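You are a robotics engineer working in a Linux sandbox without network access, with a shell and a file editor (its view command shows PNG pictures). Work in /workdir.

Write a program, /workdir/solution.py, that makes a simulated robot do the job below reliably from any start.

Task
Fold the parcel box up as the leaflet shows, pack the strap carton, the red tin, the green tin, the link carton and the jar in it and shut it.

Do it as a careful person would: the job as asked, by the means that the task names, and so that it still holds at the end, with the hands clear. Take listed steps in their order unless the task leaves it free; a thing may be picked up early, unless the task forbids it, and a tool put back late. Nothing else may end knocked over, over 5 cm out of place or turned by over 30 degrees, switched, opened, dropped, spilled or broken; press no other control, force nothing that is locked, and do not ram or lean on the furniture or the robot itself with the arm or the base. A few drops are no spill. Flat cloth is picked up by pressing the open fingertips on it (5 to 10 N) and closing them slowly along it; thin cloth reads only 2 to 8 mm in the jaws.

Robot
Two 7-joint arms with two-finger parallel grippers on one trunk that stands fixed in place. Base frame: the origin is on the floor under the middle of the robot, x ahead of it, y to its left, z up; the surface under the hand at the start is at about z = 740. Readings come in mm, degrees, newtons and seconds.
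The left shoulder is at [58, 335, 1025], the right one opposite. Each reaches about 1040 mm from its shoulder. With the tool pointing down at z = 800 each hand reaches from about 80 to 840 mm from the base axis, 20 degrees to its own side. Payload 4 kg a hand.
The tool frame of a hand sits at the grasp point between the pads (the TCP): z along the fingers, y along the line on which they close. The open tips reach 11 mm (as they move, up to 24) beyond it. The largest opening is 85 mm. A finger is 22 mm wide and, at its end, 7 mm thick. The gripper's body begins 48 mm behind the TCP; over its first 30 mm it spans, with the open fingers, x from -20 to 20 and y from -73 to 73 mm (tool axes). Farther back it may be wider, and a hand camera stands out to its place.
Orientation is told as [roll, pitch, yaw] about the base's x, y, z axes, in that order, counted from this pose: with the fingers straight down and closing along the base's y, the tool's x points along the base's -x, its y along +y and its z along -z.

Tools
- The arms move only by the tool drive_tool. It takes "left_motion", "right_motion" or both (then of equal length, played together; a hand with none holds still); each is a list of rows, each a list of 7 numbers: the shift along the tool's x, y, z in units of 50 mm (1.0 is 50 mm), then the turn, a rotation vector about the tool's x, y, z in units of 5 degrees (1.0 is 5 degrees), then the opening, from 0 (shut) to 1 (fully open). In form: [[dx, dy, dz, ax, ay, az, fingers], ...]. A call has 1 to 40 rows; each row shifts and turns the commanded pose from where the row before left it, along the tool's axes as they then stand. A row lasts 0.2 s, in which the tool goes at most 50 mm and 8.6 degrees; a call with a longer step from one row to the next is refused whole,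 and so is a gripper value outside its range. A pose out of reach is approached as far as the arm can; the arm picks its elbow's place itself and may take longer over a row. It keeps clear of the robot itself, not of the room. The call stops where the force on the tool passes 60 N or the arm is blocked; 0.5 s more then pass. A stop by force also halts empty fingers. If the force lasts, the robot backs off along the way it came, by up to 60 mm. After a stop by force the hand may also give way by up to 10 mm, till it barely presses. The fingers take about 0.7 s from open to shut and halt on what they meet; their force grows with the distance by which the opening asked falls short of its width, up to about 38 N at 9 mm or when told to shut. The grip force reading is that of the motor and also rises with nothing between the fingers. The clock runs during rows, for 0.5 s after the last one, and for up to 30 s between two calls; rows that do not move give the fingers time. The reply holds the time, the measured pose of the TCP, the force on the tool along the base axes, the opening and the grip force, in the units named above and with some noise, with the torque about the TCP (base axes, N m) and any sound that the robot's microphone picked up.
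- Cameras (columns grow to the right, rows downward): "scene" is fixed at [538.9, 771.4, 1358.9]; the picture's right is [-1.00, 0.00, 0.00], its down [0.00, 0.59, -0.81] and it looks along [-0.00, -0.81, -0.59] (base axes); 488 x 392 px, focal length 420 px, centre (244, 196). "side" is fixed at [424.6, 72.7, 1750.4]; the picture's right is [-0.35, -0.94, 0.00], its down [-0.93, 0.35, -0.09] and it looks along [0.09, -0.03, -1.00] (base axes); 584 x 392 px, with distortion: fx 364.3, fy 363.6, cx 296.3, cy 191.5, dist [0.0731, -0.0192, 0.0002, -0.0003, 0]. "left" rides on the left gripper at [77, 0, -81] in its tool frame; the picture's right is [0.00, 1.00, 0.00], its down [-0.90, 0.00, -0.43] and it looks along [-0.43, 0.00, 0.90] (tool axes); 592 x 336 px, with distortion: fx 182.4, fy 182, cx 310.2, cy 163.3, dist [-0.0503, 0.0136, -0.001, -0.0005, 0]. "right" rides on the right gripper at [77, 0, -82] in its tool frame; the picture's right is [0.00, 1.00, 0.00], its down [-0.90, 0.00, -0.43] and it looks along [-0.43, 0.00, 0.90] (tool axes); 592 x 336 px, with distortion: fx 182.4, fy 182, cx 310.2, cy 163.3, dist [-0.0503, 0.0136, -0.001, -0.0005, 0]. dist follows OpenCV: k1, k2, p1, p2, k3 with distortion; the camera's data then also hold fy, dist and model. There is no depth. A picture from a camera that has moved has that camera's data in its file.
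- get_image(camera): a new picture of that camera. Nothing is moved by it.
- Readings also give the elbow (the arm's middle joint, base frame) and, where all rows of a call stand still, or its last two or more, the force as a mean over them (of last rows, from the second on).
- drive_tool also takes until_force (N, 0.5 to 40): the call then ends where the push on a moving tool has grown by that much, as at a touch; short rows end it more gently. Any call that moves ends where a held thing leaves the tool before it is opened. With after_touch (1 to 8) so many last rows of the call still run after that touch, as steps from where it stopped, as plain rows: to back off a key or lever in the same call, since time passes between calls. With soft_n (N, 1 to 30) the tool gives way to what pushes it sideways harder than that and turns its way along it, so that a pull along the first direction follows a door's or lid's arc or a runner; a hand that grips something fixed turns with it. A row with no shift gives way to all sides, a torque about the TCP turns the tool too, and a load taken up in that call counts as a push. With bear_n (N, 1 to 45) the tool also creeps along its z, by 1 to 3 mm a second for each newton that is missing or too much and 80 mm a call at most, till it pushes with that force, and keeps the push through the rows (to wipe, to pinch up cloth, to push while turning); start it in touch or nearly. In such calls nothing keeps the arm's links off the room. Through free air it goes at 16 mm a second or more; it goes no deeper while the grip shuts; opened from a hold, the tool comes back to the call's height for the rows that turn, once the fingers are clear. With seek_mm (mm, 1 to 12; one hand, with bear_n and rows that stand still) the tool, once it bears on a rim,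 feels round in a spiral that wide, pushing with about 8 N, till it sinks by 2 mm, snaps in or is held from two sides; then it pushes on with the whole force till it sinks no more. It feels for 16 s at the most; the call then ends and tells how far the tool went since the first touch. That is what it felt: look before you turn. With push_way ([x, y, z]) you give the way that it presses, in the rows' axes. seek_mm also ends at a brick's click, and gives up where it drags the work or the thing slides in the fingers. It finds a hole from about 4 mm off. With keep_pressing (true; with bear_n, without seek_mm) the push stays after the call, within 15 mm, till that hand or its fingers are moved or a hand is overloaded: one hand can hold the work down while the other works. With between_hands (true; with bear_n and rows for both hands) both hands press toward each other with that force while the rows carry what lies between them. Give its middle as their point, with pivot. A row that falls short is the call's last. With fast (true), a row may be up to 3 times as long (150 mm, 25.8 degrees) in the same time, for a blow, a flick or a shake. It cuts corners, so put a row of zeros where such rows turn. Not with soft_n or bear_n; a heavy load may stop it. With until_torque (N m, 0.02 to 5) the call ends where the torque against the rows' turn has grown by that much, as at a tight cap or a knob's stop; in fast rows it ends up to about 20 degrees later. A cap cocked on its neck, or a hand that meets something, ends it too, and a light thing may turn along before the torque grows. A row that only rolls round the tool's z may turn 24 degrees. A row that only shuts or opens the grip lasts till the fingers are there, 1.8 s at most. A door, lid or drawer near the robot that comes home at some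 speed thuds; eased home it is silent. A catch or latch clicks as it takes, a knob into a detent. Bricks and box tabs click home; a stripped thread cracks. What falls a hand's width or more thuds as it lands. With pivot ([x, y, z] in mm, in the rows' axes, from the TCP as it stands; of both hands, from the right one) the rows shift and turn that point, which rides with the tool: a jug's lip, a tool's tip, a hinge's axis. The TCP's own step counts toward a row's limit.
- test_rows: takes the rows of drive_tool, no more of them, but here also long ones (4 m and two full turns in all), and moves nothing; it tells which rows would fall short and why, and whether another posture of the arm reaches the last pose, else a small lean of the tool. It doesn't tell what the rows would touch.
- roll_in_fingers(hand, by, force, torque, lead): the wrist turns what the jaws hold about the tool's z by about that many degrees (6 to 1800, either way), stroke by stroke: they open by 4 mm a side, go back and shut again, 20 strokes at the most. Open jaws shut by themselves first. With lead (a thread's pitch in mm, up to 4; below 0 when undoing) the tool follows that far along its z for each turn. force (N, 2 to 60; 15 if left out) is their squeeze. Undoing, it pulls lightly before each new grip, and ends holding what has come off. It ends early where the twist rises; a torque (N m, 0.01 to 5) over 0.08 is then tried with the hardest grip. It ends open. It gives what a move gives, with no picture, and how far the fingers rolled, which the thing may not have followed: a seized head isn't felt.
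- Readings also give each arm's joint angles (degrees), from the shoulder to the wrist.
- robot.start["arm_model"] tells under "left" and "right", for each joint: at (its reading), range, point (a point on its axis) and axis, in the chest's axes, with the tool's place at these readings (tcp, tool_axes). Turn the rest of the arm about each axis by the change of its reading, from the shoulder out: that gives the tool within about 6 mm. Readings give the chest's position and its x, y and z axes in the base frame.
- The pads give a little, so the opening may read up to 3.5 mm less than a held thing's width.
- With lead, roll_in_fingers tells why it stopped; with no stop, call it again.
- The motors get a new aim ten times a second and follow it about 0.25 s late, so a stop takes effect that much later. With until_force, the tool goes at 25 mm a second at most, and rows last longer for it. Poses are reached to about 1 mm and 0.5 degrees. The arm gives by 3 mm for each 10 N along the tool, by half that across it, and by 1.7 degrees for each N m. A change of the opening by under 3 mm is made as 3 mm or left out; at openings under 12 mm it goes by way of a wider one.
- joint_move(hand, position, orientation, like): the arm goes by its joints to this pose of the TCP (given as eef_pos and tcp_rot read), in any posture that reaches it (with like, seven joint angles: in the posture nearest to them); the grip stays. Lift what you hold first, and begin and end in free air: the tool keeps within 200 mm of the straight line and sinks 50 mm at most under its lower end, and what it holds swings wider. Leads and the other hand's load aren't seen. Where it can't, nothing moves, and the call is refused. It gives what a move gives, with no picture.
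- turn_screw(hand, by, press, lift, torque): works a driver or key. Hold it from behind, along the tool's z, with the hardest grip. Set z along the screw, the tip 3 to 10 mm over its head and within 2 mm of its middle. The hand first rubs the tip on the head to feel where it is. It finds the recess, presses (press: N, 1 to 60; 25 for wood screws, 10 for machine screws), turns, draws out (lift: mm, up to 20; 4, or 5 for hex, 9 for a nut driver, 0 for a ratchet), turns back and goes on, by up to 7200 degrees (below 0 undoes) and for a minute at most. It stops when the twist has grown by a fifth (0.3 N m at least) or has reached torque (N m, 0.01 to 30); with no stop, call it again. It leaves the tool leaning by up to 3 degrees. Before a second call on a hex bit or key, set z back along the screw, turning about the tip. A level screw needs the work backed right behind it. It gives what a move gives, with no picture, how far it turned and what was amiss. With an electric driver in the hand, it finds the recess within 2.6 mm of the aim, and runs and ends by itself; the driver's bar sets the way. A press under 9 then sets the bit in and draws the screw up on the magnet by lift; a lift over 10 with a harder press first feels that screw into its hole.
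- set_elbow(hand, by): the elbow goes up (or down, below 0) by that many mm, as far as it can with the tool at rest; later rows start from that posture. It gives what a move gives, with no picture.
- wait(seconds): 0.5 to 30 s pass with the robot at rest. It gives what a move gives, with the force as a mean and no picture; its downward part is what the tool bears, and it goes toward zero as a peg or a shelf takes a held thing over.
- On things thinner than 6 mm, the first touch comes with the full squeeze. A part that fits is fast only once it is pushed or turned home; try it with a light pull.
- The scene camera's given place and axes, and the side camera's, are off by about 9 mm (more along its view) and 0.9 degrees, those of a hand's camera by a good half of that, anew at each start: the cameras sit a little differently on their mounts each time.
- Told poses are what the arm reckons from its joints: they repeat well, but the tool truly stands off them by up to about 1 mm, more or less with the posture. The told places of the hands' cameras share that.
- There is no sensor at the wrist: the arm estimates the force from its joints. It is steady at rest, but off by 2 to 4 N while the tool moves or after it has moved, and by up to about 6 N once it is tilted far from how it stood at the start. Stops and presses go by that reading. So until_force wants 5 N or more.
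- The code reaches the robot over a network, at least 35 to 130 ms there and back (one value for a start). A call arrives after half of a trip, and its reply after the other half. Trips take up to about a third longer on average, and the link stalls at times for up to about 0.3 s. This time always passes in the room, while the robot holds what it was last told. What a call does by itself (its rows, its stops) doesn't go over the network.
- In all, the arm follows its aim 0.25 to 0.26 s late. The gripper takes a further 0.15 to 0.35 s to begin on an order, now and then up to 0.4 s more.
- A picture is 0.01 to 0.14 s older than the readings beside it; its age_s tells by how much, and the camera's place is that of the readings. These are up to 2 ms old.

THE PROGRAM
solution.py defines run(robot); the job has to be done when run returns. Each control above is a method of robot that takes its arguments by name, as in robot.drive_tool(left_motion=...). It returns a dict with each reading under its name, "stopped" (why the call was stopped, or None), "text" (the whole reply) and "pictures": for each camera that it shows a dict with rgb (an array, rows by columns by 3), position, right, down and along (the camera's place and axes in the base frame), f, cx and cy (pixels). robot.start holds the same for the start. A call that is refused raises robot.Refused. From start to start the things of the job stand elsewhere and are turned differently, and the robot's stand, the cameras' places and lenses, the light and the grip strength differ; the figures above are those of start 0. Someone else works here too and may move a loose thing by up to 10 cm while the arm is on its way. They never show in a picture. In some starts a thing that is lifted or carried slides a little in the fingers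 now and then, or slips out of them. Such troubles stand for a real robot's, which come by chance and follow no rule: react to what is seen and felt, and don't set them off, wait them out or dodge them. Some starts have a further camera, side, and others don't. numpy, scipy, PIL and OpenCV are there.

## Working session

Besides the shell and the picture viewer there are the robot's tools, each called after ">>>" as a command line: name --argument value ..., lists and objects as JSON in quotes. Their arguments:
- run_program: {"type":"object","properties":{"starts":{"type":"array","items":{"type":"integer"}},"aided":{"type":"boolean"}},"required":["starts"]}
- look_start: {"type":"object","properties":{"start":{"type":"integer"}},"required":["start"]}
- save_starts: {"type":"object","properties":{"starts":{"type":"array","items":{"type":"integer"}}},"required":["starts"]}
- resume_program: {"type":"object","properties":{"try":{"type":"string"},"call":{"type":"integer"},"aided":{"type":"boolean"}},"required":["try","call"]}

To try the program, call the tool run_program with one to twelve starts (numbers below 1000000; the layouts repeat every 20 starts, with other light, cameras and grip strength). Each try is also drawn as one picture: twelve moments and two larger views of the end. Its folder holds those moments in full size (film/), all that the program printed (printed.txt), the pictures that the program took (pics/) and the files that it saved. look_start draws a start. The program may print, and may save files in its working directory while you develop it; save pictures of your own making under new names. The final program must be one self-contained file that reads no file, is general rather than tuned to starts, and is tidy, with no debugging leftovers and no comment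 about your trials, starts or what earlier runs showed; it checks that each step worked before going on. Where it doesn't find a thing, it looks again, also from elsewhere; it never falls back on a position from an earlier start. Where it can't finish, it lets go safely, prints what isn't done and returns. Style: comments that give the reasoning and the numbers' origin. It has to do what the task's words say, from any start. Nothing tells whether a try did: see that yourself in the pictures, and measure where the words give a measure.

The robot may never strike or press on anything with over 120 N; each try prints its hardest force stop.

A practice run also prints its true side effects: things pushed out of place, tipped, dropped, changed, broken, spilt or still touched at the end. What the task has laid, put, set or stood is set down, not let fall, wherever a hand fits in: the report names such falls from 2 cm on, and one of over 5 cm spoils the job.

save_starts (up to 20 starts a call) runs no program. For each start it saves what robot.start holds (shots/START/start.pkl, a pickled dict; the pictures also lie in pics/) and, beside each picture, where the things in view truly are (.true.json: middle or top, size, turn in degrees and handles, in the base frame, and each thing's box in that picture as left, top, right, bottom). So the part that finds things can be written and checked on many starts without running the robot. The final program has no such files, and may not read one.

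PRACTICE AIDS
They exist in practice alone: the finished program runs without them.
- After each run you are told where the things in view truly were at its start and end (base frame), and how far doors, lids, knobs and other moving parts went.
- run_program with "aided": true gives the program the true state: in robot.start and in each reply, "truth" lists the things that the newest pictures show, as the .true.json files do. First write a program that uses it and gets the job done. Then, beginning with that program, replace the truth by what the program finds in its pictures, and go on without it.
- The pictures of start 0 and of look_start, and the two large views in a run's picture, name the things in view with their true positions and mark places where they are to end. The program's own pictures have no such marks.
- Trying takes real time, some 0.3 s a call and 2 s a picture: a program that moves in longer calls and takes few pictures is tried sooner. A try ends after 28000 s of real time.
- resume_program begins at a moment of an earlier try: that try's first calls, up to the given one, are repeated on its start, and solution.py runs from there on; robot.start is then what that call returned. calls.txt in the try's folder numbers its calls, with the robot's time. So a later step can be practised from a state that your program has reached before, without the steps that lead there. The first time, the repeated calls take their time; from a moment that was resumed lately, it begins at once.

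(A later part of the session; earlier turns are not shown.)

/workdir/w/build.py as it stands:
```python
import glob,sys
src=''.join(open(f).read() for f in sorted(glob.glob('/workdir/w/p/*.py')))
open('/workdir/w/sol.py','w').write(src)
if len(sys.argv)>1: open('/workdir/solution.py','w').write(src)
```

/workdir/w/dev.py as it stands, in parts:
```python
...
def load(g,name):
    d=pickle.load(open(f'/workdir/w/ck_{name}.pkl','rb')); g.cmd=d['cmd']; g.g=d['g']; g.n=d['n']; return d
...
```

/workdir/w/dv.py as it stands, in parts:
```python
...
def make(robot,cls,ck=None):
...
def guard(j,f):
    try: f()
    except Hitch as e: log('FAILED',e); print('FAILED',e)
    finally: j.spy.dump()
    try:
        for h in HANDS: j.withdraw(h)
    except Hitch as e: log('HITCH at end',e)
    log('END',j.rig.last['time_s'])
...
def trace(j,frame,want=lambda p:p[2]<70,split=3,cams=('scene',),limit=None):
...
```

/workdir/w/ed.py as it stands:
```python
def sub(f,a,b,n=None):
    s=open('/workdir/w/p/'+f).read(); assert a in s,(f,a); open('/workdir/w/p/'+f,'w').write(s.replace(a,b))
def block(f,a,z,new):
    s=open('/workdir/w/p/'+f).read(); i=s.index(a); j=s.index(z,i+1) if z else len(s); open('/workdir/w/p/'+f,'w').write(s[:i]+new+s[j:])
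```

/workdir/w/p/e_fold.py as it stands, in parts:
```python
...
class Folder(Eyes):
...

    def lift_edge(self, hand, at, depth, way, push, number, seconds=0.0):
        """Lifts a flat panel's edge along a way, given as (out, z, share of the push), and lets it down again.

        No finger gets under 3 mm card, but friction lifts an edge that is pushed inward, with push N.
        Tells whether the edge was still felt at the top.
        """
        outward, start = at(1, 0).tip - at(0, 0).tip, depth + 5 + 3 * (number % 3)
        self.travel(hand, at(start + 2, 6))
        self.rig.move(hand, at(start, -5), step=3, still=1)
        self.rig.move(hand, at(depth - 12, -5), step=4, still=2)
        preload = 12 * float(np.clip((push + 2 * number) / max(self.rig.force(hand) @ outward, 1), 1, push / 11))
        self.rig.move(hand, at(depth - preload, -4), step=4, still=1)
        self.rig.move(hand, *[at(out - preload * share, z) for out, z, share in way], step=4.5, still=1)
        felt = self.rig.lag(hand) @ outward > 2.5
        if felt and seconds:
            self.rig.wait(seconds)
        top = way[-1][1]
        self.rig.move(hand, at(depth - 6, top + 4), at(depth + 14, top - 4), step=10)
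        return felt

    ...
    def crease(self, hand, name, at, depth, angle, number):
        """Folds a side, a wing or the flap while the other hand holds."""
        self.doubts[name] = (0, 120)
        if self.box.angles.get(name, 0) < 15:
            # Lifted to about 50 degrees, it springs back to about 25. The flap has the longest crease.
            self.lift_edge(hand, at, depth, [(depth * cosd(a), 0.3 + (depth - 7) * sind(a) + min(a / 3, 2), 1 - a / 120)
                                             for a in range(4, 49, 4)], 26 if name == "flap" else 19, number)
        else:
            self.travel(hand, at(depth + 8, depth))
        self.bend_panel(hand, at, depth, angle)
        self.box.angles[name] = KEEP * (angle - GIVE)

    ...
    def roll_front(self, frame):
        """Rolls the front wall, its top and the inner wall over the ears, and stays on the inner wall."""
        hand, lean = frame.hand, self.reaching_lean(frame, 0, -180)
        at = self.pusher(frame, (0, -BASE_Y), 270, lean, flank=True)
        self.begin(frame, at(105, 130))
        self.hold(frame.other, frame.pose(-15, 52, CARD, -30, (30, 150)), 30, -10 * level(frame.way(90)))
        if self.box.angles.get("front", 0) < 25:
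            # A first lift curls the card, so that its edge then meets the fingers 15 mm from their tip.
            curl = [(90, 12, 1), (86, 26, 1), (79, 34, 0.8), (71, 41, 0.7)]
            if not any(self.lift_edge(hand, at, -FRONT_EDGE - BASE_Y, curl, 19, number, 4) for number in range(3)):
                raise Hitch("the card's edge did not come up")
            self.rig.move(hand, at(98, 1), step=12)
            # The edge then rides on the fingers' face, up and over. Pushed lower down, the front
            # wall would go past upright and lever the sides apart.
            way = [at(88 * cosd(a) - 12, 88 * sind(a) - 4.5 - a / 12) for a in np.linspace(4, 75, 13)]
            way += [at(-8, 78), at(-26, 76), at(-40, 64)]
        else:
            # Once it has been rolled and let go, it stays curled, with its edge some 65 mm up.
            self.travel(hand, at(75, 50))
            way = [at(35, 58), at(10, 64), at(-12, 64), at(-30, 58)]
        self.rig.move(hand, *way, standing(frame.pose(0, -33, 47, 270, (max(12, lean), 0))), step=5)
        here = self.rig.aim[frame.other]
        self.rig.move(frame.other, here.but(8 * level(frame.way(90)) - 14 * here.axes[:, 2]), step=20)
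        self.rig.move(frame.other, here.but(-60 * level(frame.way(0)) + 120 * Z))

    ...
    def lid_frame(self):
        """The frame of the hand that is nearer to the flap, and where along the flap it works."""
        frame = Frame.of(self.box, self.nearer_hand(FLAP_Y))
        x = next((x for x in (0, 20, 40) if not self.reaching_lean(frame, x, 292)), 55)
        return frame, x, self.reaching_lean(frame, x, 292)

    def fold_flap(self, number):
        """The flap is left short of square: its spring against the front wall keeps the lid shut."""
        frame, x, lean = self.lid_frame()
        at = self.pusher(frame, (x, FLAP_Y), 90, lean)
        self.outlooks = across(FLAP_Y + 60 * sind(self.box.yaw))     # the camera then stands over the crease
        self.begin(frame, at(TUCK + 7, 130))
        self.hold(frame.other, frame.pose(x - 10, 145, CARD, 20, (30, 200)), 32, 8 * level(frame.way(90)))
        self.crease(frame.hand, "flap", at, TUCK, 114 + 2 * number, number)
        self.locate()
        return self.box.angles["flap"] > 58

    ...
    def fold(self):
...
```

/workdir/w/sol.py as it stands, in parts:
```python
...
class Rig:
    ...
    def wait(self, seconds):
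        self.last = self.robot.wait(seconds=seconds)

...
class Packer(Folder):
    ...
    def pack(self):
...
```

>>> resume_program --try "080_start23" --call 261 --aided true

```text
start 23: the program ran to its end; ended at 683 s after 36 calls; force stops 0; side effects: post lid is still touched; picture: runs/083_start23/film.png
truly, at the start (base frame, mm): parcel box middle [578.0, -27.0, 741.0], turned 100.0 degrees; strap carton middle [599.0, 208.0, 749.0], turned -149.0 degrees; parcel box inside top [576.0, -27.0, 743.0], turned 100.0 degrees; red tin middle [420.0, 139.0, 752.0], turned -112.0 degrees; green tin middle [562.0, -354.0, 752.0], turned 89.0 degrees; link carton middle [462.0, -320.0, 749.0], turned 40.0 degrees; jar middle [753.0, -165.0, 754.0], turned -96.0 degrees; parcel box right side middle [556.0, 99.0, 741.0], turned to 0.0 degrees (shut 90.0, open 0.0); parcel box right back ear middle [467.0, 84.0, 741.0], turned to 0.0 degrees (shut 90.0, open 0.0); parcel box right front ear middle [648.0, 115.0, 741.0], turned to -0.0 degrees (shut 90.0, open 0.0); parcel box right lid wing middle [381.0, 60.0, 741.0], turned to 0.0 degrees (shut 90.0, open 0.0); parcel box back wall middle [488.0, -42.0, 741.0], turned to -0.0 degrees (shut 90.0, open 0.0); parcel box front wall middle [667.0, -12.0, 741.0], turned to -0.0 degrees (shut 90.0, open 0.0); parcel box wall top middle [692.0, -8.0, 741.0], turned to -0.0 degrees (shut 90.0, open 0.0); parcel box left lid wing middle [421.0, -173.0, 741.0], turned to 0.0 degrees (shut 90.0, open 0.0); dish middle [580.0, 375.0, 747.0], turned -90.0 degrees
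truly, at the end (base frame, mm): parcel box middle [667.0, -32.0, 742.0], turned 91.0 degrees; strap carton middle [599.0, 208.0, 749.0], turned -149.0 degrees; parcel box inside top [665.0, -32.0, 743.0], turned 91.0 degrees; red tin middle [420.0, 139.0, 752.0], turned -112.0 degrees; green tin middle [562.0, -354.0, 752.0], turned 89.0 degrees; link carton middle [462.0, -320.0, 749.0], turned 40.0 degrees; jar middle [753.0, -165.0, 754.0], turned -96.0 degrees; parcel box lid middle [491.0, -34.0, 741.0], turned to 0.2 degrees (shut 90.0, open 0.0); parcel box lid flap middle [410.0, -35.0, 746.0], turned to 16.1 degrees (shut 90.0, open 0.0); parcel box back wall middle [576.0, -33.0, 741.0], turned to -0.2 degrees (shut 90.0, open 0.0); parcel box right lid wing middle [486.0, 67.0, 757.0], turned to 92.4 degrees (shut 90.0, open 0.0); parcel box right back ear middle [598.0, 50.0, 763.0], turned to 85.3 degrees (shut 90.0, open 0.0); parcel box left lid wing middle [489.0, -135.0, 757.0], turned to 94.7 degrees (shut 90.0, open 0.0); parcel box right side middle [665.0, 75.0, 763.0], turned to 89.3 degrees (shut 90.0, open 0.0); parcel box left side middle [668.0, -138.0, 763.0], turned to 89.3 degrees (shut 90.0, open 0.0); parcel box inner wall middle [729.0, -31.0, 763.0], turned to 87.4 degrees (shut 90.0, open 0.0)
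truly, parts that move: parcel box right side turns from 90 (shut) to 0 (open) degrees: 0 at the start, 0 to 89.3 on the way, 89.3 at the end; parcel box right back ear turns from 90 (shut) to 0 (open) degrees: 0 at the start, 0 to 85.3 on the way, 85.3 at the end; parcel box right front ear turns from 90 (shut) to 0 (open) degrees: -0 at the start, -0 to -0 on the way, -0 at the end; parcel box right lid wing turns from 90 (shut) to 0 (open) degrees: 0 at the start, 0 to 92.5 on the way, 92.4 at the end; parcel box back wall turns from 90 (shut) to 0 (open) degrees: -0 at the start, -0.2 to -0 on the way, -0.2 at the end; parcel box front wall turns from 90 (shut) to 0 (open) degrees: -0 at the start, -0 to -0 on the way, -0 at the end; parcel box wall top turns from 90 (shut) to 0 (open) degrees: -0 at the start, -0 to -0 on the way, -0 at the end; parcel box left lid wing turns from 90 (shut) to 0 (open) degrees: 0 at the start, 0 to 94.7 on the way, 94.7 at the end
```

```bash
cd /workdir/w && ./lg 1 | cut -c1-200
```

```text
== /workdir/runs/083_start23
  [  0.  270.   -4.9] n269 l[-10.3 145.1   7. ] F[-2.3 -1.6 27.1] r[ -0.4 279.7  -0.6] F[-0.4 15.8 11.9] | [ 0.7 -0.9  2. ] 0.4 t0
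  [  0.  262.3  -3.9] n271 l[-10.2 143.7   7. ] F[-1.8 -2.7 26.3] r[ -0.2 277.6  -0.7] F[-0.9 24.  11.7] | [ 0.7 -1.9  2. ] 0.4 t0
  [  0.  262.9   3.7] n273 l[ -9.9 141.3   6.8] F[-0.5 -5.  24.8] r[  1.  274.8   1.9] F[-2.8 17.1 -1.1] | [ 0.7 -4.9  2. ] 1.4 t0 flap=4
  [  0.  263.3   6.3] n275 l[ -9.8 141.3   6.8] F[-0.5 -5.  24.7] r[  1.2 274.8   3.5] F[-1.7 15.8 -2.2] | [ 0.7 -4.9  2. ] 1.4 t0 flap=7
  [  0.  263.5   8.2] n277 l[ -9.8 141.3   6.8] F[-0.5 -5.  24.8] r[  1.  274.8   5.2] F[-0.8 15.5 -2.9] | [ 0.7 -4.9  2. ] 1.4 t0 flap=10
  [  0.  263.6  10.1] n279 l[ -9.8 141.2   6.8] F[-0.5 -5.  24.7] r[  1.1 274.3   6.8] F[-1.  15.5 -3.6] | [ 0.7 -4.9  2. ] 1.4 t0 flap=13
  [  0.  263.5  12. ] n281 l[ -9.8 141.2   6.8] F[-0.5 -5.1 24.7] r[  1.2 273.7   9.6] F[-1.4 14.5 -3.3] | [ 0.7 -4.9  2. ] 1.4 t0 flap=18
  [  0.  263.2  13.8] n283 l[ -9.8 141.2   6.8] F[-0.5 -5.1 24.7] r[  0.9 272.9  11.6] F[-2.  14.1 -2.5] | [ 0.7 -4.9  2. ] 1.4 t0 flap=21
  [ -0.  262.8  15.6] n285 l[ -9.8 141.2   6.8] F[-0.4 -5.2 24.6] r[  1.  271.9  13.6] F[-1.8 14.3 -0.4] | [ 0.7 -4.9  2. ] 1.4 t0 flap=25
  [  0.  262.2  17.3] n287 l[ -9.8 141.2   6.8] F[-0.5 -5.1 24.7] r[  1.  271.3  15.7] F[-2.4 13.2 -0.9] | [ 0.7 -4.9  2. ] 1.4 t0 flap=28
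  [  0.  261.5  18.9] n289 l[ -9.8 141.2   6.8] F[-0.4 -5.1 24.7] r[  1.1 269.9  17.9] F[-2.7 13.5 -0.3] | [ 0.7 -4.9  2. ] 1.4 t0 flap=31
  [  0.  260.7  20.4] n291 l[ -9.8 141.2   6.8] F[-0.5 -5.2 24.7] r[  0.9 268.9  19.4] F[-3.3 13.9  0.1] | [ 0.7 -4.9  2. ] 1.4 t0 flap=34
  [  0.  259.7  21.9] n293 l[ -9.8 141.1   6.8] F[-0.5 -5.2 24.7] r[  0.9 267.6  21.1] F[-2.8 13.3  1.4] | [ 0.7 -4.9  2. ] 1.4 t0 flap=37
  [ -0.  258.6  23.2] n295 l[ -9.8 141.1   6.8] F[-0.5 -5.2 24.6] r[  1.  265.7  23.3] F[-3.2 13.1  1.5] | [ 0.7 -4.9  2. ] 1.4 t0 flap=42
  end n297 l[ -9.8 141.1   6.8] F[-0.5 -5.  24.8] r[  0.1 296.1  20.1] F[-1.3  2.5 -0.9] | [ 0.7 -4.9  2. ] 1.4 t0 flap=16
```

```bash
cd /workdir/w && python3 - <<'F'
from ed import *
sub('e_fold.py','def lift_edge(self, hand, at, depth, way, push, number, seconds=0.0):','def lift_edge(self, hand, at, depth, way, push, number):')
sub('e_fold.py','''        if felt and seconds:
            self.rig.wait(seconds)
''','''        self.rig.wait(4)
''')
sub('e_fold.py','curl, 19, number, 4)','curl, 19, number)')
sub('e_fold.py','26 if name == "flap"','24 if name == "flap"')
sub('e_fold.py','(30, 200)), 32, 8 *','(30, 200)), 42, 8 *')
F
python3 build.py; cat > /workdir/solution.py <<'F'
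import sys; sys.path.insert(0,'/workdir/w')
from dv import *
import dv
def run(robot):
    j=make(robot,Packer,'/workdir/runs/080_start23/ck10.pkl')
    fr=j.lid_frame()[0]; mv=j.rig.move; trace(j,fr,split=1,want=lambda p:p[2]<30 and 230<p[1]<300,cams=('scene',)); dv.HIDE[:]=['back ear','front ear','side','wing','t','i']
    at=j.attempt
    def at2(w,*a):
        if 'raising' in w: j.rig.move=mv
        return at(w,*a)
    j.attempt=at2
    guard(j,lambda:(j.fold(),j.pack()))
F
```

```text
(no output)
```

>>> resume_program --try "080_start23" --call 261 --aided true

```text
start 23: the program ran to its end; ended at 1177 s after 227 calls; force stops 0; side effects: none; picture: runs/084_start23/film.png
truly, at the start (base frame, mm): parcel box middle [578.0, -27.0, 741.0], turned 100.0 degrees; strap carton middle [599.0, 208.0, 749.0], turned -149.0 degrees; parcel box inside top [576.0, -27.0, 743.0], turned 100.0 degrees; red tin middle [420.0, 139.0, 752.0], turned -112.0 degrees; green tin middle [562.0, -354.0, 752.0], turned 89.0 degrees; link carton middle [462.0, -320.0, 749.0], turned 40.0 degrees; jar middle [753.0, -165.0, 754.0], turned -96.0 degrees; parcel box right side middle [556.0, 99.0, 741.0], turned to 0.0 degrees (shut 90.0, open 0.0); parcel box right back ear middle [467.0, 84.0, 741.0], turned to 0.0 degrees (shut 90.0, open 0.0); parcel box right front ear middle [648.0, 115.0, 741.0], turned to -0.0 degrees (shut 90.0, open 0.0); parcel box right lid wing middle [381.0, 60.0, 741.0], turned to 0.0 degrees (shut 90.0, open 0.0); parcel box back wall middle [488.0, -42.0, 741.0], turned to -0.0 degrees (shut 90.0, open 0.0); parcel box front wall middle [667.0, -12.0, 741.0], turned to -0.0 degrees (shut 90.0, open 0.0); parcel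 box wall top middle [692.0, -8.0, 741.0], turned to -0.0 degrees (shut 90.0, open 0.0); parcel box left lid wing middle [421.0, -173.0, 741.0], turned to 0.0 degrees (shut 90.0, open 0.0); dish middle [580.0, 375.0, 747.0], turned -90.0 degrees
truly, at the end (base frame, mm): parcel box middle [536.0, -9.0, 741.0], turned 89.0 degrees; strap carton middle [561.0, -48.0, 752.0], turned 89.0 degrees; parcel box inside top [534.0, -9.0, 743.0], turned 89.0 degrees; red tin middle [511.0, -58.0, 755.0], turned 172.0 degrees; green tin middle [511.0, 41.0, 755.0], turned 88.0 degrees; link carton middle [562.0, 44.0, 752.0], turned -1.0 degrees; jar middle [503.0, -8.0, 757.0], turned -37.0 degrees; buckle strap middle [433.0, 413.0, 759.0], turned -90.0 degrees; tail strap middle [477.0, 411.0, 759.0], turned -90.0 degrees; strap rest middle [455.0, 410.0, 748.0], turned -90.0 degrees; sanding block middle [460.0, 540.0, 751.0], turned -10.0 degrees; dish middle [580.0, 375.0, 747.0], turned -90.0 degrees; deep steel case middle [572.0, 600.0, 768.0], turned -90.0 degrees; watch leaflet middle [753.0, 580.0, 873.0], turned -90.0 degrees; parcel box left side middle [534.0, -116.0, 763.0], turned to 89.6 degrees (shut 90.0, open 0.0); parcel box left lid wing middle [529.0, -110.0, 766.0], turned to 94.2 degrees (shut 90.0, open 0.0)
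truly, parts that move: parcel box right side turns from 90 (shut) to 0 (open) degrees: 0 at the start, 0 to 89.6 on the way, 89.6 at the end; parcel box right back ear turns from 90 (shut) to 0 (open) degrees: 0 at the start, 0 to 90.1 on the way, 89.3 at the end; parcel box right front ear turns from 90 (shut) to 0 (open) degrees: -0 at the start, -0 to 89.5 on the way, 89.5 at the end; parcel box right lid wing turns from 90 (shut) to 0 (open) degrees: 0 at the start, 0 to 92.5 on the way, 91.9 at the end; parcel box back wall turns from 90 (shut) to 0 (open) degrees: -0 at the start, -0.2 to 90.6 on the way, 87.4 at the end; parcel box front wall turns from 90 (shut) to 0 (open) degrees: -0 at the start, -0 to 90.6 on the way, 89.3 at the end; parcel box wall top turns from 90 (shut) to 0 (open) degrees: -0 at the start, -0 to 91.7 on the way, 89.8 at the end; parcel box left lid wing turns from 90 (shut) to 0 (open) degrees: 0 at the start, 0 to 94.7 on the way, 94.2 at the end
```

```bash
cd /workdir/w && ./lg 1 | grep -v "^  pic.*share \(1.00\|0.99\)" | cut -c1-170
```

```text
== /workdir/runs/084_start23
STEP 10 call 261 t=650 folding the flap []
  [  0.  289.    6.1] n267 l[-10.6 145.3   7. ] F[-5.1  2.  40.5] r[  0.8 288.8   6. ] F[-2.7  1.3 -1.1] | [ 0.7 -0.9  2. ] 0.4 t0
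  [  0.  287.   -4.9] n269 l[-10.5 145.3   7. ] F[-5.   1.8 40.3] r[  0.7 287.6  -0.7] F[-1.1  4.8  8.9] | [ 0.7 -0.9  2. ] 0.4 t0
  [  0.  270.   -4.9] n271 l[-10.5 145.3   7. ] F[-4.8  1.5 39.9] r[ -0.5 279.5  -0.9] F[-3.1 15.7 10.6] | [ 0.7 -0.9  2. ] 0.4 t0
  [  0.  263.7  -3.9] n273 l[-10.4 145.    7. ] F[-4.5  1.  39.7] r[ -0.5 278.4  -0.8] F[-4.6 22.1 10.3] | [ 0.7 -0.9  2. ] 0.4 t0
  [  0.  259.4  23.2] n275 l[ -9.6 142.4   7.1] F[-3.3 -0.7 38.7] r[  0.6 267.2  22.7] F[-1.5 12.6  0.7] | [ 0.7 -3.9  2. ] 1.4 t0 flap=41
  [  0.  296.   19.2] n278 l[ -9.5 142.4   7.1] F[-2.7 -1.5 38.5] r[  0.2 296.5  20.4] F[-2.3  0.1  0. ] | [ 0.7 -3.9  2. ] 1.4 t0 flap=20
  [  0.  290.    5.1] n280 l[ -9.5 142.3   7.1] F[-2.8 -1.5 38.7] r[  0.7 290.    5.9] F[-0.5  1.6  0. ] | [ 0.7 -3.9  2. ] 1.4 t0 flap=20
  [  0.  235.4  24. ] n282 l[ -9.5 142.3   7.1] F[-2.5 -1.7 38.2] r[ -0.7 232.4  33.3] F[-1.1  4.6 13.9] | [ 0.7 -3.9  2. ] 1.4 t0 flap=105
STEP 11 call 291 t=707 raising the back wall []
  pic11 n317 share 0.98 box [666.4 -28.2] 90.4 err [-0.8 -0.6] 0.6 back=43 lid=0(1)
STEP 12 call 317 t=789 sliding the box [540]
STEP 13 call 338 t=832 packing the strap carton []
  find [598.3 208.3] 30 err [-0.7  0.3] -1 tilt 0 z 0
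  plan [598.3 208.3] ('left', 30.0, 180.0, 0)
  measure pic24 [597.2 206.3] 30 err [-1.8 -1.7] -1 tilt 0 z 0
   TXT 362 left hand out of reach, approached as far as the arm can: row 1
  pic25 n364 share 0.97 box [534.2  -8.8] 90.4 err [-0.2 -0.8] 0.6
  inbox pic26 True off [ 1.4 -3.3] 0 tilt 0
STEP 14 call 370 t=901 packing the red tin []
  find [418.9 141. ] 0 err [-1.1  2. ] 0 tilt 0 z 0
  plan [418.9 141. ] ('left', 75, 179.99999999999997, 0)
  measure pic27 [419.  137.1] 0 err [-1.  -1.9] 0 tilt 0 z 0
  pic28 n380 share 0.98 box [534.1  -9.6] 90.5 err [ 0.6 -0.9] 0.5
  inbox pic29 True off [ 0.3 -2.1] 0 tilt 0
STEP 15 call 386 t=929 packing the green tin []
  find [ 563.1 -351.5] 0 err [1.1 2.5] 0 tilt 0 z 0
  plan [ 563.1 -351.5] ('right', 0, 180.0, 0)
  measure pic30 [ 560.4 -353.7] 0 err [-1.6  0.3] 0 tilt 0 z 0
  pic31 n397 share 0.98 box [535.2  -7.9] 90.5 err [-1.1  0.3] 0.5
  inbox pic32 True off [-0.9 -0. ] 0 tilt 0
STEP 16 call 403 t=961 packing the link carton []
  find [ 461.3 -320.4] 42 err [-0.7 -0.4] 2 tilt 0 z 0
  plan [ 461.3 -320.4] ('right', 42.0, 180.0, 0)
  measure pic33 [ 461.6 -319.7] 39 err [-0.4  0.3] -1 tilt 0 z 0
  inbox pic35 True off [ 0.5 -0.1] 0 tilt 0
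STEP 17 call 420 t=996 packing the jar []
  find [ 754.4 -164.1] 0 err [1.4 0.9] 0 tilt 0 z 0
  plan [ 754.4 -164.1] ('right', 30, 0.0, -7)
  measure pic36 [ 752.8 -164.6] 0 err [-0.2  0.4] 0 tilt 0 z 0
  inbox pic38 True off [-0.9 -1.4] 0 tilt 0
STEP 18 call 436 t=1026 shutting the lid []
  pic42 n477 share 0.97 box [535.4  -6.3] 88.8 err [-2.7 -0.6] 0.2 BE-=83(89) W-=100(94) flap=63 back=86 lid=98
   TXT 483 right hand out of reach, approached as far as the arm can: row 1
END 1176.5
```

```bash
cd /workdir/w && python3 - <<'F'
import pickle,numpy as np
np.set_printoptions(precision=1,suppress=True,linewidth=200)
J=pickle.load(open('../runs/084_start23/J.pkl','rb'))
for a,b in zip(J,J[1:]):
    if b[1]=='set_elbow':
        h=max(('left','right'),key=lambda h:np.abs(np.subtract(a[2][h][1],b[2][h][1])).max())
        print(b[0],h,a[2][h][1],b[2][h][1],np.subtract(b[2][h][2],a[2][h][2]),np.array(b[2][h][0]))
F
sed -i "s/if 'changed by as much as was asked' in l or/if 'as far as the arm can: row 1' in l and 'stopped' not in l or 'changed by as much as was asked' in l or/" lq; sed -i "s/if 'END' in l or 'RETRY' in l: print(last\[:150\])/if 'RETRY' in l and last: print(last[:150])/; s/if step: print(step); step=None/if step and 'END' not in l: print(step); step=None/" lq; ./mk
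```

```text
362 left [330.2, 152.9, 1295.0] [343.0, 229.1, 1319.9] [ 0.6 -0.1  0.1] [ 20.8  45.3  13.9  81.5 -11.8  54.4 -34.7]
483 right [298.0, -85.1, 1270.9] [316.0, -121.0, 1284.9] [0.2 0.1 0.4] [  40.2   51.6   18.6   63.7  -15.6   67.  -113.4]
```

>>> run_program --starts '[24,21,31,32,33,35,36]' --aided true

```text
start 24: the program ran to its end; ended at 1645 s after 663 calls; force stops 0; side effects: none; picture: runs/085_start24/film.png
truly, at the start (base frame, mm): parcel box middle [461.0, -7.0, 741.0], turned -124.0 degrees; strap carton middle [652.0, 202.0, 749.0], turned 143.0 degrees; parcel box inside top [462.0, -8.0, 743.0], turned -124.0 degrees; red tin middle [421.0, 213.0, 752.0], turned 105.0 degrees; green tin middle [431.0, -277.0, 752.0], turned -168.0 degrees; link carton middle [523.0, -330.0, 749.0], turned -83.0 degrees; jar middle [696.0, -241.0, 754.0], turned -1.0 degrees; parcel box right lid wing middle [543.0, -205.0, 741.0], turned to 0.0 degrees (shut 90.0, open 0.0); parcel box left front ear middle [455.0, 151.0, 741.0], turned to -0.0 degrees (shut 90.0, open 0.0); parcel box right back ear middle [464.0, -163.0, 741.0], turned to 0.0 degrees (shut 90.0, open 0.0); parcel box left side middle [532.0, 99.0, 741.0], turned to 0.0 degrees (shut 90.0, open 0.0); parcel box lid flap middle [674.0, -151.0, 741.0], turned to 0.0 degrees (shut 90.0, open 0.0); parcel box left back ear middle [607.0, 49.0, 741.0], turned to 0.0 degrees (shut 90.0, open 0.0); parcel box lid middle [607.0, -105.0, 741.0], turned to -0.0 degrees (shut 90.0, open 0.0); parcel box front wall middle [385.0, 44.0, 741.0], turned to -0.0 degrees (shut 90.0, open 0.0); parcel box wall top middle [365.0, 58.0, 741.0], turned to -0.0 degrees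 (shut 90.0, open 0.0)
truly, at the end (base frame, mm): parcel box middle [555.0, 131.0, 741.0], turned -108.0 degrees; strap carton middle [652.0, 202.0, 793.0], turned 143.0 degrees; parcel box inside top [557.0, 131.0, 743.0], turned -108.0 degrees; red tin middle [421.0, 213.0, 752.0], turned 105.0 degrees; green tin middle [431.0, -277.0, 752.0], turned -168.0 degrees; link carton middle [523.0, -330.0, 749.0], turned -83.0 degrees; jar middle [696.0, -241.0, 754.0], turned -1.0 degrees; buckle strap middle [383.0, 463.0, 759.0], turned -90.0 degrees; tail strap middle [427.0, 461.0, 759.0], turned -90.0 degrees; strap rest middle [405.0, 460.0, 748.0], turned -90.0 degrees; sanding block middle [410.0, 590.0, 751.0], turned -10.0 degrees; dish middle [530.0, 425.0, 747.0], turned -90.0 degrees; parcel box left front ear middle [517.0, 227.0, 763.0], turned to 89.5 degrees (shut 90.0, open 0.0); deep steel case middle [522.0, 650.0, 768.0], turned -90.0 degrees; parcel box left side middle [588.0, 233.0, 763.0], turned to 89.1 degrees (shut 90.0, open 0.0); parcel box wall top middle [492.0, 151.0, 785.0], turned to 88.3 degrees (shut 90.0, open 0.0)
truly, parts that move: parcel box right lid wing turns from 90 (shut) to 0 (open) degrees: 0 at the start, 0 to 157.3 on the way, 92.7 at the end; parcel box left front ear turns from 90 (shut) to 0 (open) degrees: -0 at the start, -26.6 to 142.8 on the way, 89.5 at the end; parcel box right back ear turns from 90 (shut) to 0 (open) degrees: 0 at the start, -28 to 143.9 on the way, 84.9 at the end; parcel box left side turns from 90 (shut) to 0 (open) degrees: 0 at the start, 0 to 145.6 on the way, 89.1 at the end; parcel box lid flap turns from 90 (shut) to 0 (open) degrees: 0 at the start, 0 to 120.7 on the way, 70.4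 at the end; parcel box left back ear turns from 90 (shut) to 0 (open) degrees: 0 at the start, -26.6 to 142.1 on the way, 84.2 at the end; parcel box lid turns from 90 (shut) to 0 (open) degrees: -0 at the start, -0.3 to 12.2 on the way, -0.3 at the end; parcel box front wall turns from 90 (shut) to 0 (open) degrees: -0 at the start, -0.1 to 91.5 on the way, 89.3 at the end
packing the strap carton: it came down on something
packing the strap carton: it was not found
packing the strap carton: it was not found
packing the strap carton: it was not found
packing the strap carton: it was not found
FAILED packing the strap carton did not work

start 21: the program ran to its end; ended at 1193 s after 466 calls; force stops 0; side effects: none; picture: runs/085_start21/film.png
truly, at the start (base frame, mm): parcel box middle [499.0, -126.0, 741.0], turned 68.0 degrees; strap carton middle [643.0, 75.0, 749.0], turned 33.0 degrees; parcel box inside top [497.0, -125.0, 743.0], turned 68.0 degrees; red tin middle [400.0, 125.0, 752.0], turned 15.0 degrees; green tin middle [313.0, -398.0, 752.0], turned -61.0 degrees; link carton middle [452.0, -329.0, 749.0], turned 171.0 degrees; jar middle [335.0, -295.0, 754.0], turned 106.0 degrees; parcel box right lid wing middle [377.0, 51.0, 741.0], turned to 0.0 degrees (shut 90.0, open 0.0); parcel box right back ear middle [463.0, 27.0, 741.0], turned to 0.0 degrees (shut 90.0, open 0.0); parcel box left side middle [451.0, -244.0, 741.0], turned to 0.0 degrees (shut 90.0, open 0.0); parcel box lid middle [335.0, -60.0, 741.0], turned to -0.0 degrees (shut 90.0, open 0.0); parcel box left front ear middle [537.0, -279.0, 741.0], turned to -0.0 degrees (shut 90.0, open 0.0); parcel box lid flap middle [260.0, -29.0, 741.0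], turned to 0.0 degrees (shut 90.0, open 0.0); parcel box back wall middle [414.0, -92.0, 741.0], turned to -0.0 degrees (shut 90.0, open 0.0); parcel box left back ear middle [367.0, -210.0, 741.0], turned to 0.0 degrees (shut 90.0, open 0.0); parcel box right side middle [547.0, -7.0, 741.0], turned to 0.0 degrees (shut 90.0, open 0.0)
truly, at the end (base frame, mm): parcel box middle [579.0, -93.0, 741.0], turned 88.0 degrees; strap carton middle [605.0, -132.0, 752.0], turned -91.0 degrees; parcel box inside top [577.0, -93.0, 743.0], turned 88.0 degrees; red tin middle [554.0, -143.0, 755.0], turned 43.0 degrees; green tin middle [558.0, -42.0, 755.0], turned -47.0 degrees; link carton middle [609.0, -41.0, 752.0], turned 178.0 degrees; jar middle [546.0, -89.0, 757.0], turned -166.0 degrees; tail strap middle [377.0, 361.0, 759.0], turned -90.0 degrees; sanding block middle [360.0, 490.0, 751.0], turned -10.0 degrees; buckle strap middle [333.0, 363.0, 759.0], turned -90.0 degrees; strap rest middle [355.0, 360.0, 748.0], turned -90.0 degrees; deep steel case middle [472.0, 550.0, 768.0], turned -90.0 degrees; dish middle [480.0, 325.0, 747.0], turned -90.0 degrees; watch leaflet middle [653.0, 530.0, 873.0], turned -90.0 degrees; parcel box left back ear middle [511.0, -173.0, 763.0], turned to 89.3 degrees (shut 90.0, open 0.0); parcel box left side middle [576.0, -200.0, 763.0], turned to 89.7 degrees (shut 90.0, open 0.0)
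truly, parts that move: parcel box right lid wing turns from 90 (shut) to 0 (open) degrees: 0 at the start, 0 to 159.3 on the way, 93.3 at the end; parcel box right back ear turns from 90 (shut) to 0 (open) degrees: 0 at the start, -25.4 to 144.8 on the way, 89.3 at the end; parcel box left side turns from 90 (shut) to 0 (open) degrees: 0 at the start, 0 to 148.5 on the way, 89.7 at the end; parcel box lid turns from 90 (shut) to 0 (open) degrees: -0 at the start, -0.6 to 95.5 on the way, 95.5 at the end; parcel box left front ear turns from 90 (shut) to 0 (open) degrees: -0 at the start, -36 to 141.9 on the way, 89.5 at the end; parcel box lid flap turns from 90 (shut) to 0 (open) degrees: 0 at the start, 0 to 114.2 on the way, 84 at the end; parcel box back wall turns from 90 (shut) to 0 (open) degrees: -0 at the start, -0.3 to 87.3 on the way, 87.3 at the end; parcel box left back ear turns from 90 (shut) to 0 (open) degrees: 0 at the start, -35.9 to 139.9 on the way, 89.3 at the end

start 31: the program ran to its end; ended at 1154 s after 465 calls; force stops 0; side effects: none; picture: runs/085_start31/film.png
truly, at the start (base frame, mm): parcel box middle [403.0, -50.0, 741.0], turned -83.0 degrees; strap carton middle [607.0, 264.0, 749.0], turned -27.0 degrees; parcel box inside top [405.0, -50.0, 743.0], turned -83.0 degrees; red tin middle [355.0, 199.0, 752.0], turned -120.0 degrees; green tin middle [524.0, -319.0, 752.0], turned 33.0 degrees; link carton middle [449.0, -342.0, 749.0], turned 2.0 degrees; jar middle [585.0, -223.0, 754.0], turned 131.0 degrees; parcel box left lid wing middle [566.0, 90.0, 741.0], turned to 0.0 degrees (shut 90.0, open 0.0); parcel box left back ear middle [477.0, 88.0, 741.0], turned to 0.0 degrees (shut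 90.0, open 0.0); parcel box right back ear middle [509.0, -165.0, 741.0], turned to 0.0 degrees (shut 90.0, open 0.0); parcel box left side middle [387.0, 77.0, 741.0], turned to 0.0 degrees (shut 90.0, open 0.0); parcel box right side middle [419.0, -177.0, 741.0], turned to 0.0 degrees (shut 90.0, open 0.0); parcel box right lid wing middle [596.0, -144.0, 741.0], turned to 0.0 degrees (shut 90.0, open 0.0); parcel box lid middle [578.0, -28.0, 741.0], turned to -0.0 degrees (shut 90.0, open 0.0); parcel box back wall middle [493.0, -38.0, 741.0], turned to -0.0 degrees (shut 90.0, open 0.0); parcel box lid flap middle [659.0, -18.0, 741.0], turned to 0.0 degrees (shut 90.0, open 0.0)
truly, at the end (base frame, mm): parcel box middle [420.0, 5.0, 741.0], turned -90.0 degrees; strap carton middle [397.0, 46.0, 752.0], turned -90.0 degrees; parcel box inside top [422.0, 5.0, 743.0], turned -90.0 degrees; red tin middle [446.0, 54.0, 755.0], turned -89.0 degrees; green tin middle [445.0, -44.0, 755.0], turned 33.0 degrees; link carton middle [394.0, -46.0, 752.0], turned 0.0 degrees; jar middle [454.0, 4.0, 757.0], turned -153.0 degrees; tail strap middle [377.0, 461.0, 759.0], turned -90.0 degrees; buckle strap middle [333.0, 463.0, 759.0], turned -90.0 degrees; strap rest middle [355.0, 460.0, 748.0], turned -90.0 degrees; dish middle [480.0, 425.0, 747.0], turned -90.0 degrees; watch leaflet middle [653.0, 630.0, 873.0], turned -90.0 degrees; parcel box left side middle [419.0, 112.0, 763.0], turned to 89.6 degrees (shut 90.0, open 0.0); parcel box left lid wing middle [425.0, 106.0, 765.0], turned to 93.9 degrees (shut 90.0, open 0.0); parcel box right side middle [420.0, -101.0, 763.0], turned to 89.9 degrees (shut 90.0, open 0.0); parcel box right lid wing middle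 [425.0, -96.0, 765.0], turned to 93.3 degrees (shut 90.0, open 0.0)
truly, parts that move: parcel box left lid wing turns from 90 (shut) to 0 (open) degrees: 0 at the start, 0 to 161.1 on the way, 93.9 at the end; parcel box left back ear turns from 90 (shut) to 0 (open) degrees: 0 at the start, -39.7 to 141 on the way, 89.3 at the end; parcel box right back ear turns from 90 (shut) to 0 (open) degrees: 0 at the start, -48.9 to 143.3 on the way, 89.4 at the end; parcel box left side turns from 90 (shut) to 0 (open) degrees: 0 at the start, 0 to 149.4 on the way, 89.6 at the end; parcel box right side turns from 90 (shut) to 0 (open) degrees: 0 at the start, 0 to 151.8 on the way, 89.9 at the end; parcel box right lid wing turns from 90 (shut) to 0 (open) degrees: 0 at the start, 0 to 160 on the way, 93.3 at the end; parcel box lid turns from 90 (shut) to 0 (open) degrees: -0 at the start, -0.1 to 95.3 on the way, 95.3 at the end; parcel box back wall turns from 90 (shut) to 0 (open) degrees: -0 at the start, -0.2 to 87.3 on the way, 87.3 at the end

start 32: the program ran to its end; ended at 1210 s after 485 calls; force stops 0; side effects: none; picture: runs/085_start32/film.png
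truly, at the start (base frame, mm): parcel box middle [468.0, -69.0, 741.0], turned -103.0 degrees; strap carton middle [521.0, 269.0, 749.0], turned -131.0 degrees; parcel box inside top [470.0, -69.0, 743.0], turned -103.0 degrees; red tin middle [356.0, 176.0, 752.0], turned 164.0 degrees; green tin middle [452.0, -285.0, 752.0], turned -26.0 degrees; link carton middle [545.0, -327.0, 749.0], turned 117.0 degrees; jar middle [733.0, -258.0, 754.0], turned 27.0 degrees; parcel box left front ear middle [407.0, 77.0, 741.0], turned to -0.0 degrees (shut 90.0, open 0.0); parcel box left side middle [498.0, 56.0, 741.0], turned to 0.0 degrees (shut 90.0, open 0.0); parcel box right side middle [439.0, -193.0, 741.0], turned to 0.0 degrees (shut 90.0, open 0.0); parcel box right back ear middle [526.0, -214.0, 741.0], turned to 0.0 degrees (shut 90.0, open 0.0); parcel box right front ear middle [348.0, -172.0, 741.0], turned to -0.0 degrees (shut 90.0, open 0.0); parcel box left back ear middle [585.0, 35.0, 741.0], turned to 0.0 degrees (shut 90.0, open 0.0); parcel box front wall middle [380.0, -48.0, 741.0], turned to -0.0 degrees (shut 90.0, open 0.0); parcel box right lid wing middle [615.0, -225.0, 741.0], turned to 0.0 degrees (shut 90.0, open 0.0); parcel box wall top middle [356.0, -42.0, 741.0], turned to -0.0 degrees (shut 90.0, open 0.0)
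truly, at the end (base frame, mm): parcel box middle [418.0, 11.0, 741.0], turned -88.0 degrees; strap carton middle [394.0, 48.0, 752.0], turned 92.0 degrees; parcel box inside top [420.0, 11.0, 743.0], turned -88.0 degrees; red tin middle [442.0, 61.0, 755.0], turned -164.0 degrees; green tin middle [445.0, -40.0, 755.0], turned -25.0 degrees; link carton middle [395.0, -41.0, 752.0], turned -178.0 degrees; jar middle [451.0, 13.0, 757.0], turned 149.0 degrees; buckle strap middle [383.0, 463.0, 759.0], turned -90.0 degrees; tail strap middle [427.0, 461.0, 759.0], turned -90.0 degrees; strap rest middle [405.0, 460.0, 748.0], turned -90.0 degrees; dish middle [530.0, 425.0, 747.0], turned -90.0 degrees; parcel box left side middle [415.0, 118.0, 763.0], turned to 89.6 degrees (shut 90.0, open 0.0); parcel box left lid wing middle [420.0, 112.0, 766.0], turned to 94.1 degrees (shut 90.0, open 0.0); watch leaflet middle [703.0, 630.0, 873.0], turned -90.0 degrees; parcel box right side middle [421.0, -95.0, 763.0], turned to 89.6 degrees (shut 90.0, open 0.0); parcel box right lid wing middle [426.0, -89.0, 766.0], turned to 94.0 degrees (shut 90.0, open 0.0)
truly, parts that move: parcel box left front ear turns from 90 (shut) to 0 (open) degrees: -0 at the start, -26.5 to 143.1 on the way, 89.5 at the end; parcel box left side turns from 90 (shut) to 0 (open) degrees: 0 at the start, 0 to 145.5 on the way, 89.6 at the end; parcel box right side turns from 90 (shut) to 0 (open) degrees: 0 at the start, 0 to 148.1 on the way, 89.6 at the end; parcel box right back ear turns from 90 (shut) to 0 (open) degrees: 0 at the start, -34.3 to 142 on the way, 89.3 at the end; parcel box right front ear turns from 90 (shut) to 0 (open) degrees: -0 at the start, -34.4 to 142.3 on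 the way, 89.5 at the end; parcel box left back ear turns from 90 (shut) to 0 (open) degrees: 0 at the start, -26.4 to 146 on the way, 89.3 at the end; parcel box front wall turns from 90 (shut) to 0 (open) degrees: -0 at the start, -0.1 to 90.9 on the way, 89.3 at the end; parcel box right lid wing turns from 90 (shut) to 0 (open) degrees: 0 at the start, 0 to 160.4 on the way, 94 at the end

start 33: the program ran to its end; ended at 1129 s after 457 calls; force stops 0; side effects: none; picture: runs/085_start33/film.png
truly, at the start (base frame, mm): parcel box middle [447.0, 92.0, 741.0], turned -106.0 degrees; strap carton middle [428.0, 341.0, 749.0], turned 60.0 degrees; parcel box inside top [449.0, 91.0, 743.0], turned -106.0 degrees; red tin middle [657.0, 237.0, 752.0], turned -70.0 degrees; green tin middle [421.0, -151.0, 752.0], turned 57.0 degrees; link carton middle [337.0, -172.0, 749.0], turned -33.0 degrees; jar middle [465.0, -226.0, 754.0], turned 37.0 degrees; parcel box right back ear middle [498.0, -56.0, 741.0], turned to 0.0 degrees (shut 90.0, open 0.0); parcel box right lid wing middle [586.0, -71.0, 741.0], turned to 0.0 degrees (shut 90.0, open 0.0); parcel box right side middle [411.0, -32.0, 741.0], turned to 0.0 degrees (shut 90.0, open 0.0); parcel box left side middle [482.0, 215.0, 741.0], turned to 0.0 degrees (shut 90.0, open 0.0); parcel box left front ear middle [393.0, 240.0, 741.0], turned to -0.0 degrees (shut 90.0, open 0.0); parcel box lid middle [616.0, 43.0, 741.0], turned to 0.0 degrees (shut 90.0, open 0.0); parcel box back wall middle [534.0, 66.0, 741.0], turned to -0.0 degrees (shut 90.0, open 0.0); parcel box left back ear middle [569.0, 190.0, 741.0], turned to 0.0 degrees (shut 90.0, open 0.0); parcel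 box lid flap middle [694.0, 20.0, 741.0], turned to 0.0 degrees (shut 90.0, open 0.0)
truly, at the end (base frame, mm): parcel box middle [426.0, -10.0, 741.0], turned -89.0 degrees; strap carton middle [402.0, 28.0, 752.0], turned -88.0 degrees; parcel box inside top [427.0, -10.0, 743.0], turned -89.0 degrees; red tin middle [449.0, 40.0, 755.0], turned -54.0 degrees; green tin middle [454.0, -60.0, 755.0], turned 148.0 degrees; link carton middle [401.0, -62.0, 752.0], turned 1.0 degrees; jar middle [460.0, -9.0, 757.0], turned 113.0 degrees; tail strap middle [377.0, 511.0, 759.0], turned -90.0 degrees; buckle strap middle [333.0, 513.0, 759.0], turned -90.0 degrees; strap rest middle [355.0, 510.0, 748.0], turned -90.0 degrees; dish middle [480.0, 475.0, 747.0], turned -90.0 degrees; sanding block middle [360.0, 640.0, 751.0], turned -10.0 degrees; deep steel case middle [472.0, 700.0, 768.0], turned -90.0 degrees; watch leaflet middle [653.0, 680.0, 873.0], turned -90.0 degrees; parcel box right side middle [427.0, -117.0, 763.0], turned to 89.7 degrees (shut 90.0, open 0.0); parcel box right lid wing middle [432.0, -111.0, 765.0], turned to 92.5 degrees (shut 90.0, open 0.0)
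truly, parts that move: parcel box right back ear turns from 90 (shut) to 0 (open) degrees: 0 at the start, -31.8 to 141.9 on the way, 89.3 at the end; parcel box right lid wing turns from 90 (shut) to 0 (open) degrees: 0 at the start, 0 to 158.5 on the way, 92.5 at the end; parcel box right side turns from 90 (shut) to 0 (open) degrees: 0 at the start, 0 to 147.5 on the way, 89.7 at the end; parcel box left side turns from 90 (shut) to 0 (open) degrees: 0 at the start, 0 to 149.6 on the way, 89.7 at the end; parcel box left front ear turns from 90 (shut) to 0 (open) degrees: -0 at the start, -40.5 to 140.2 on the way, 89.5 at the end; parcel box lid turns from 90 (shut) to 0 (open) degrees: 0 at the start, -0.1 to 95.4 on the way, 95.3 at the end; parcel box back wall turns from 90 (shut) to 0 (open) degrees: -0 at the start, -0.2 to 87.2 on the way, 87.2 at the end; parcel box left back ear turns from 90 (shut) to 0 (open) degrees: 0 at the start, -40.4 to 143.1 on the way, 89.3 at the end

start 35: the program ran to its end; ended at 1248 s after 515 calls; force stops 1, the hardest at 60 N; side effects: none; picture: runs/085_start35/film.png
truly, at the start (base frame, mm): parcel box middle [437.0, 56.0, 741.0], turned -95.0 degrees; strap carton middle [599.0, 277.0, 749.0], turned -159.0 degrees; parcel box inside top [439.0, 56.0, 743.0], turned -95.0 degrees; red tin middle [541.0, 365.0, 752.0], turned 39.0 degrees; green tin middle [501.0, -251.0, 752.0], turned 12.0 degrees; link carton middle [364.0, -200.0, 749.0], turned -8.0 degrees; jar middle [454.0, -135.0, 754.0], turned 7.0 degrees; parcel box left back ear middle [539.0, 175.0, 741.0], turned to 0.0 degrees (shut 90.0, open 0.0); parcel box right back ear middle [515.0, -79.0, 741.0], turned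 to 0.0 degrees (shut 90.0, open 0.0); parcel box left side middle [450.0, 184.0, 741.0], turned to 0.0 degrees (shut 90.0, open 0.0); dish middle [480.0, 475.0, 747.0], turned -90.0 degrees; parcel box left lid wing middle [627.0, 157.0, 741.0], turned to 0.0 degrees (shut 90.0, open 0.0); parcel box right lid wing middle [604.0, -78.0, 741.0], turned to 0.0 degrees (shut 90.0, open 0.0); parcel box right side middle [425.0, -71.0, 741.0], turned to 0.0 degrees (shut 90.0, open 0.0); parcel box left front ear middle [357.0, 193.0, 741.0], turned to -0.0 degrees (shut 90.0, open 0.0); tail strap middle [377.0, 511.0, 759.0], turned -90.0 degrees
truly, at the end (base frame, mm): parcel box middle [420.0, -4.0, 741.0], turned -91.0 degrees; strap carton middle [397.0, 37.0, 752.0], turned 90.0 degrees; parcel box inside top [422.0, -4.0, 743.0], turned -91.0 degrees; red tin middle [445.0, 46.0, 755.0], turned 83.0 degrees; green tin middle [447.0, -54.0, 755.0], turned -3.0 degrees; link carton middle [395.0, -56.0, 752.0], turned -1.0 degrees; jar middle [453.0, 0.0, 757.0], turned -169.0 degrees; tail strap middle [377.0, 511.0, 759.0], turned -90.0 degrees; buckle strap middle [333.0, 513.0, 759.0], turned -90.0 degrees; strap rest middle [355.0, 510.0, 748.0], turned -90.0 degrees; dish middle [480.0, 475.0, 747.0], turned -90.0 degrees; watch leaflet middle [654.0, 680.0, 873.0], turned -90.0 degrees; parcel box right side middle [419.0, -111.0, 763.0], turned to 89.3 degrees (shut 90.0, open 0.0); parcel box right lid wing middle [424.0, -105.0, 767.0], turned to 93.1 degrees (shut 90.0, open 0.0); parcel box left side middle [421.0, 103.0, 763.0], turned to 89.6 degrees (shut 90.0, open 0.0); parcel box left lid wing middle [426.0, 97.0, 767.0], turned to 93.5 degrees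 (shut 90.0, open 0.0)
truly, parts that move: parcel box left back ear turns from 90 (shut) to 0 (open) degrees: 0 at the start, -40.9 to 143.7 on the way, 89.3 at the end; parcel box right back ear turns from 90 (shut) to 0 (open) degrees: 0 at the start, -39.1 to 141.5 on the way, 89.3 at the end; parcel box left side turns from 90 (shut) to 0 (open) degrees: 0 at the start, 0 to 149.7 on the way, 89.6 at the end; parcel box left lid wing turns from 90 (shut) to 0 (open) degrees: 0 at the start, 0 to 159.6 on the way, 93.5 at the end; parcel box right lid wing turns from 90 (shut) to 0 (open) degrees: 0 at the start, 0 to 159.1 on the way, 93.1 at the end; parcel box right side turns from 90 (shut) to 0 (open) degrees: 0 at the start, 0 to 149.3 on the way, 89.3 at the end; parcel box left front ear turns from 90 (shut) to 0 (open) degrees: -0 at the start, -41 to 142.3 on the way, 89.5 at the end; parcel box back wall turns from 90 (shut) to 0 (open) degrees: -0 at the start, -0.2 to 50.2 on the way, 50.2 at the end
sliding the box: stopped in row 4 (right hand): the force on the tool passed its limit at 60 N (the readings are from after the stop); the commanded pose is now the measured one
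packing the strap carton: it is no longer where it was

start 36: the program ran to its end; ended at 378 s after 161 calls; force stops 5, the hardest at 69 N; side effects: none; picture: runs/085_start36/film.png
truly, at the start (base frame, mm): parcel box middle [396.0, -111.0, 741.0], turned -93.0 degrees; strap carton middle [593.0, 120.0, 749.0], turned -16.0 degrees; parcel box inside top [398.0, -111.0, 743.0], turned -93.0 degrees; red tin middle [323.0, 144.0, 752.0], turned -86.0 degrees; green tin middle [393.0, -338.0, 752.0], turned 118.0 degrees; link carton middle [450.0, -463.0, 749.0], turned -152.0 degrees; jar middle [320.0, -365.0, 754.0], turned -18.0 degrees; parcel box left back ear middle [492.0, 13.0, 741.0], turned to 0.0 degrees (shut 90.0, open 0.0); parcel box left side middle [402.0, 17.0, 741.0], turned to 0.0 degrees (shut 90.0, open 0.0); parcel box left lid wing middle [580.0, -1.0, 741.0], turned to 0.0 degrees (shut 90.0, open 0.0); parcel box left front ear middle [309.0, 21.0, 741.0], turned to -0.0 degrees (shut 90.0, open 0.0); parcel box back wall middle [487.0, -115.0, 741.0], turned to -0.0 degrees (shut 90.0, open 0.0); parcel box lid middle [572.0, -119.0, 741.0], turned to -0.0 degrees (shut 90.0, open 0.0); parcel box front wall middle [306.0, -107.0, 741.0], turned to -0.0 degrees (shut 90.0, open 0.0); parcel box wall top middle [281.0, -106.0, 741.0], turned to -0.0 degrees (shut 90.0, open 0.0); parcel box inner wall middle [256.0, -105.0, 741.0], turned to -0.0 degrees (shut 90.0, open 0.0)
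truly, at the end (base frame, mm): parcel box middle [402.0, -115.0, 741.0], turned -92.0 degrees; strap carton middle [593.0, 120.0, 749.0], turned -16.0 degrees; parcel box inside top [403.0, -115.0, 743.0], turned -92.0 degrees; red tin middle [323.0, 144.0, 752.0], turned -86.0 degrees; green tin middle [393.0, -338.0, 752.0], turned 118.0 degrees; link carton middle [450.0, -463.0, 749.0], turned -152.0 degrees; jar middle [320.0, -365.0, 754.0], turned -18.0 degrees; tail strap middle [377.0, 361.0, 759.0], turned -90.0 degrees; sanding block middle [360.0, 490.0, 751.0], turned -10.0 degrees; buckle strap middle [333.0, 363.0, 759.0], turned -90.0 degrees; strap rest middle [355.0, 360.0, 748.0], turned -90.0 degrees; deep steel case middle [472.0, 550.0, 768.0], turned -90.0 degrees; dish middle [480.0, 325.0, 747.0], turned -90.0 degrees; parcel box right side middle [397.0, -228.0, 762.0], turned to 72.7 degrees (shut 90.0, open 0.0); parcel box right back ear middle [486.0, -239.0, 760.0], turned to -16.8 degrees (shut 90.0, open 0.0); watch leaflet middle [653.0, 530.0, 873.0], turned -90.0 degrees
truly, parts that move: parcel box left back ear turns from 90 (shut) to 0 (open) degrees: 0 at the start, -36.2 to 0.1 on the way, -15.8 at the end; parcel box left side turns from 90 (shut) to 0 (open) degrees: 0 at the start, 0 to 148.6 on the way, 86.7 at the end; parcel box left lid wing turns from 90 (shut) to 0 (open) degrees: 0 at the start, 0 to 0 on the way, 0 at the end; parcel box left front ear turns from 90 (shut) to 0 (open) degrees: -0 at the start, -36.3 to -0 on the way, -15.8 at the end; parcel box back wall turns from 90 (shut) to 0 (open) degrees: -0 at the start, -0 to 0.2 on the way, 0 at the end; parcel box lid turns from 90 (shut) to 0 (open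) degrees: -0 at the start, -0 to -0 on the way, -0 at the end; parcel box front wall turns from 90 (shut) to 0 (open) degrees: -0 at the start, -0 to 0.2 on the way, 0.2 at the end; parcel box wall top turns from 90 (shut) to 0 (open) degrees: -0 at the start, -0 to -0 on the way, -0 at the end
folding two ears: stopped in row 7 (right hand): the force on the tool passed its limit at 69 N (the readings are from after the stop); the commanded pose is now the measured one
folding two ears: stopped in row 8 (right hand): the force on the tool passed its limit at 66 N (the readings are from after the stop); the commanded pose is now the measured one
folding two ears: stopped in row 8 (right hand): the force on the tool passed its limit at 65 N (the readings are from after the stop); the commanded pose is now the measured one
folding two ears: stopped in row 8 (right hand): the force on the tool passed its limit at 65 N (the readings are from after the stop); the commanded pose is now the measured one
folding two ears: stopped in row 7 (right hand): the force on the tool passed its limit at 67 N (the readings are from after the stop); the commanded pose is now the measured one
FAILED folding two ears did not work
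```

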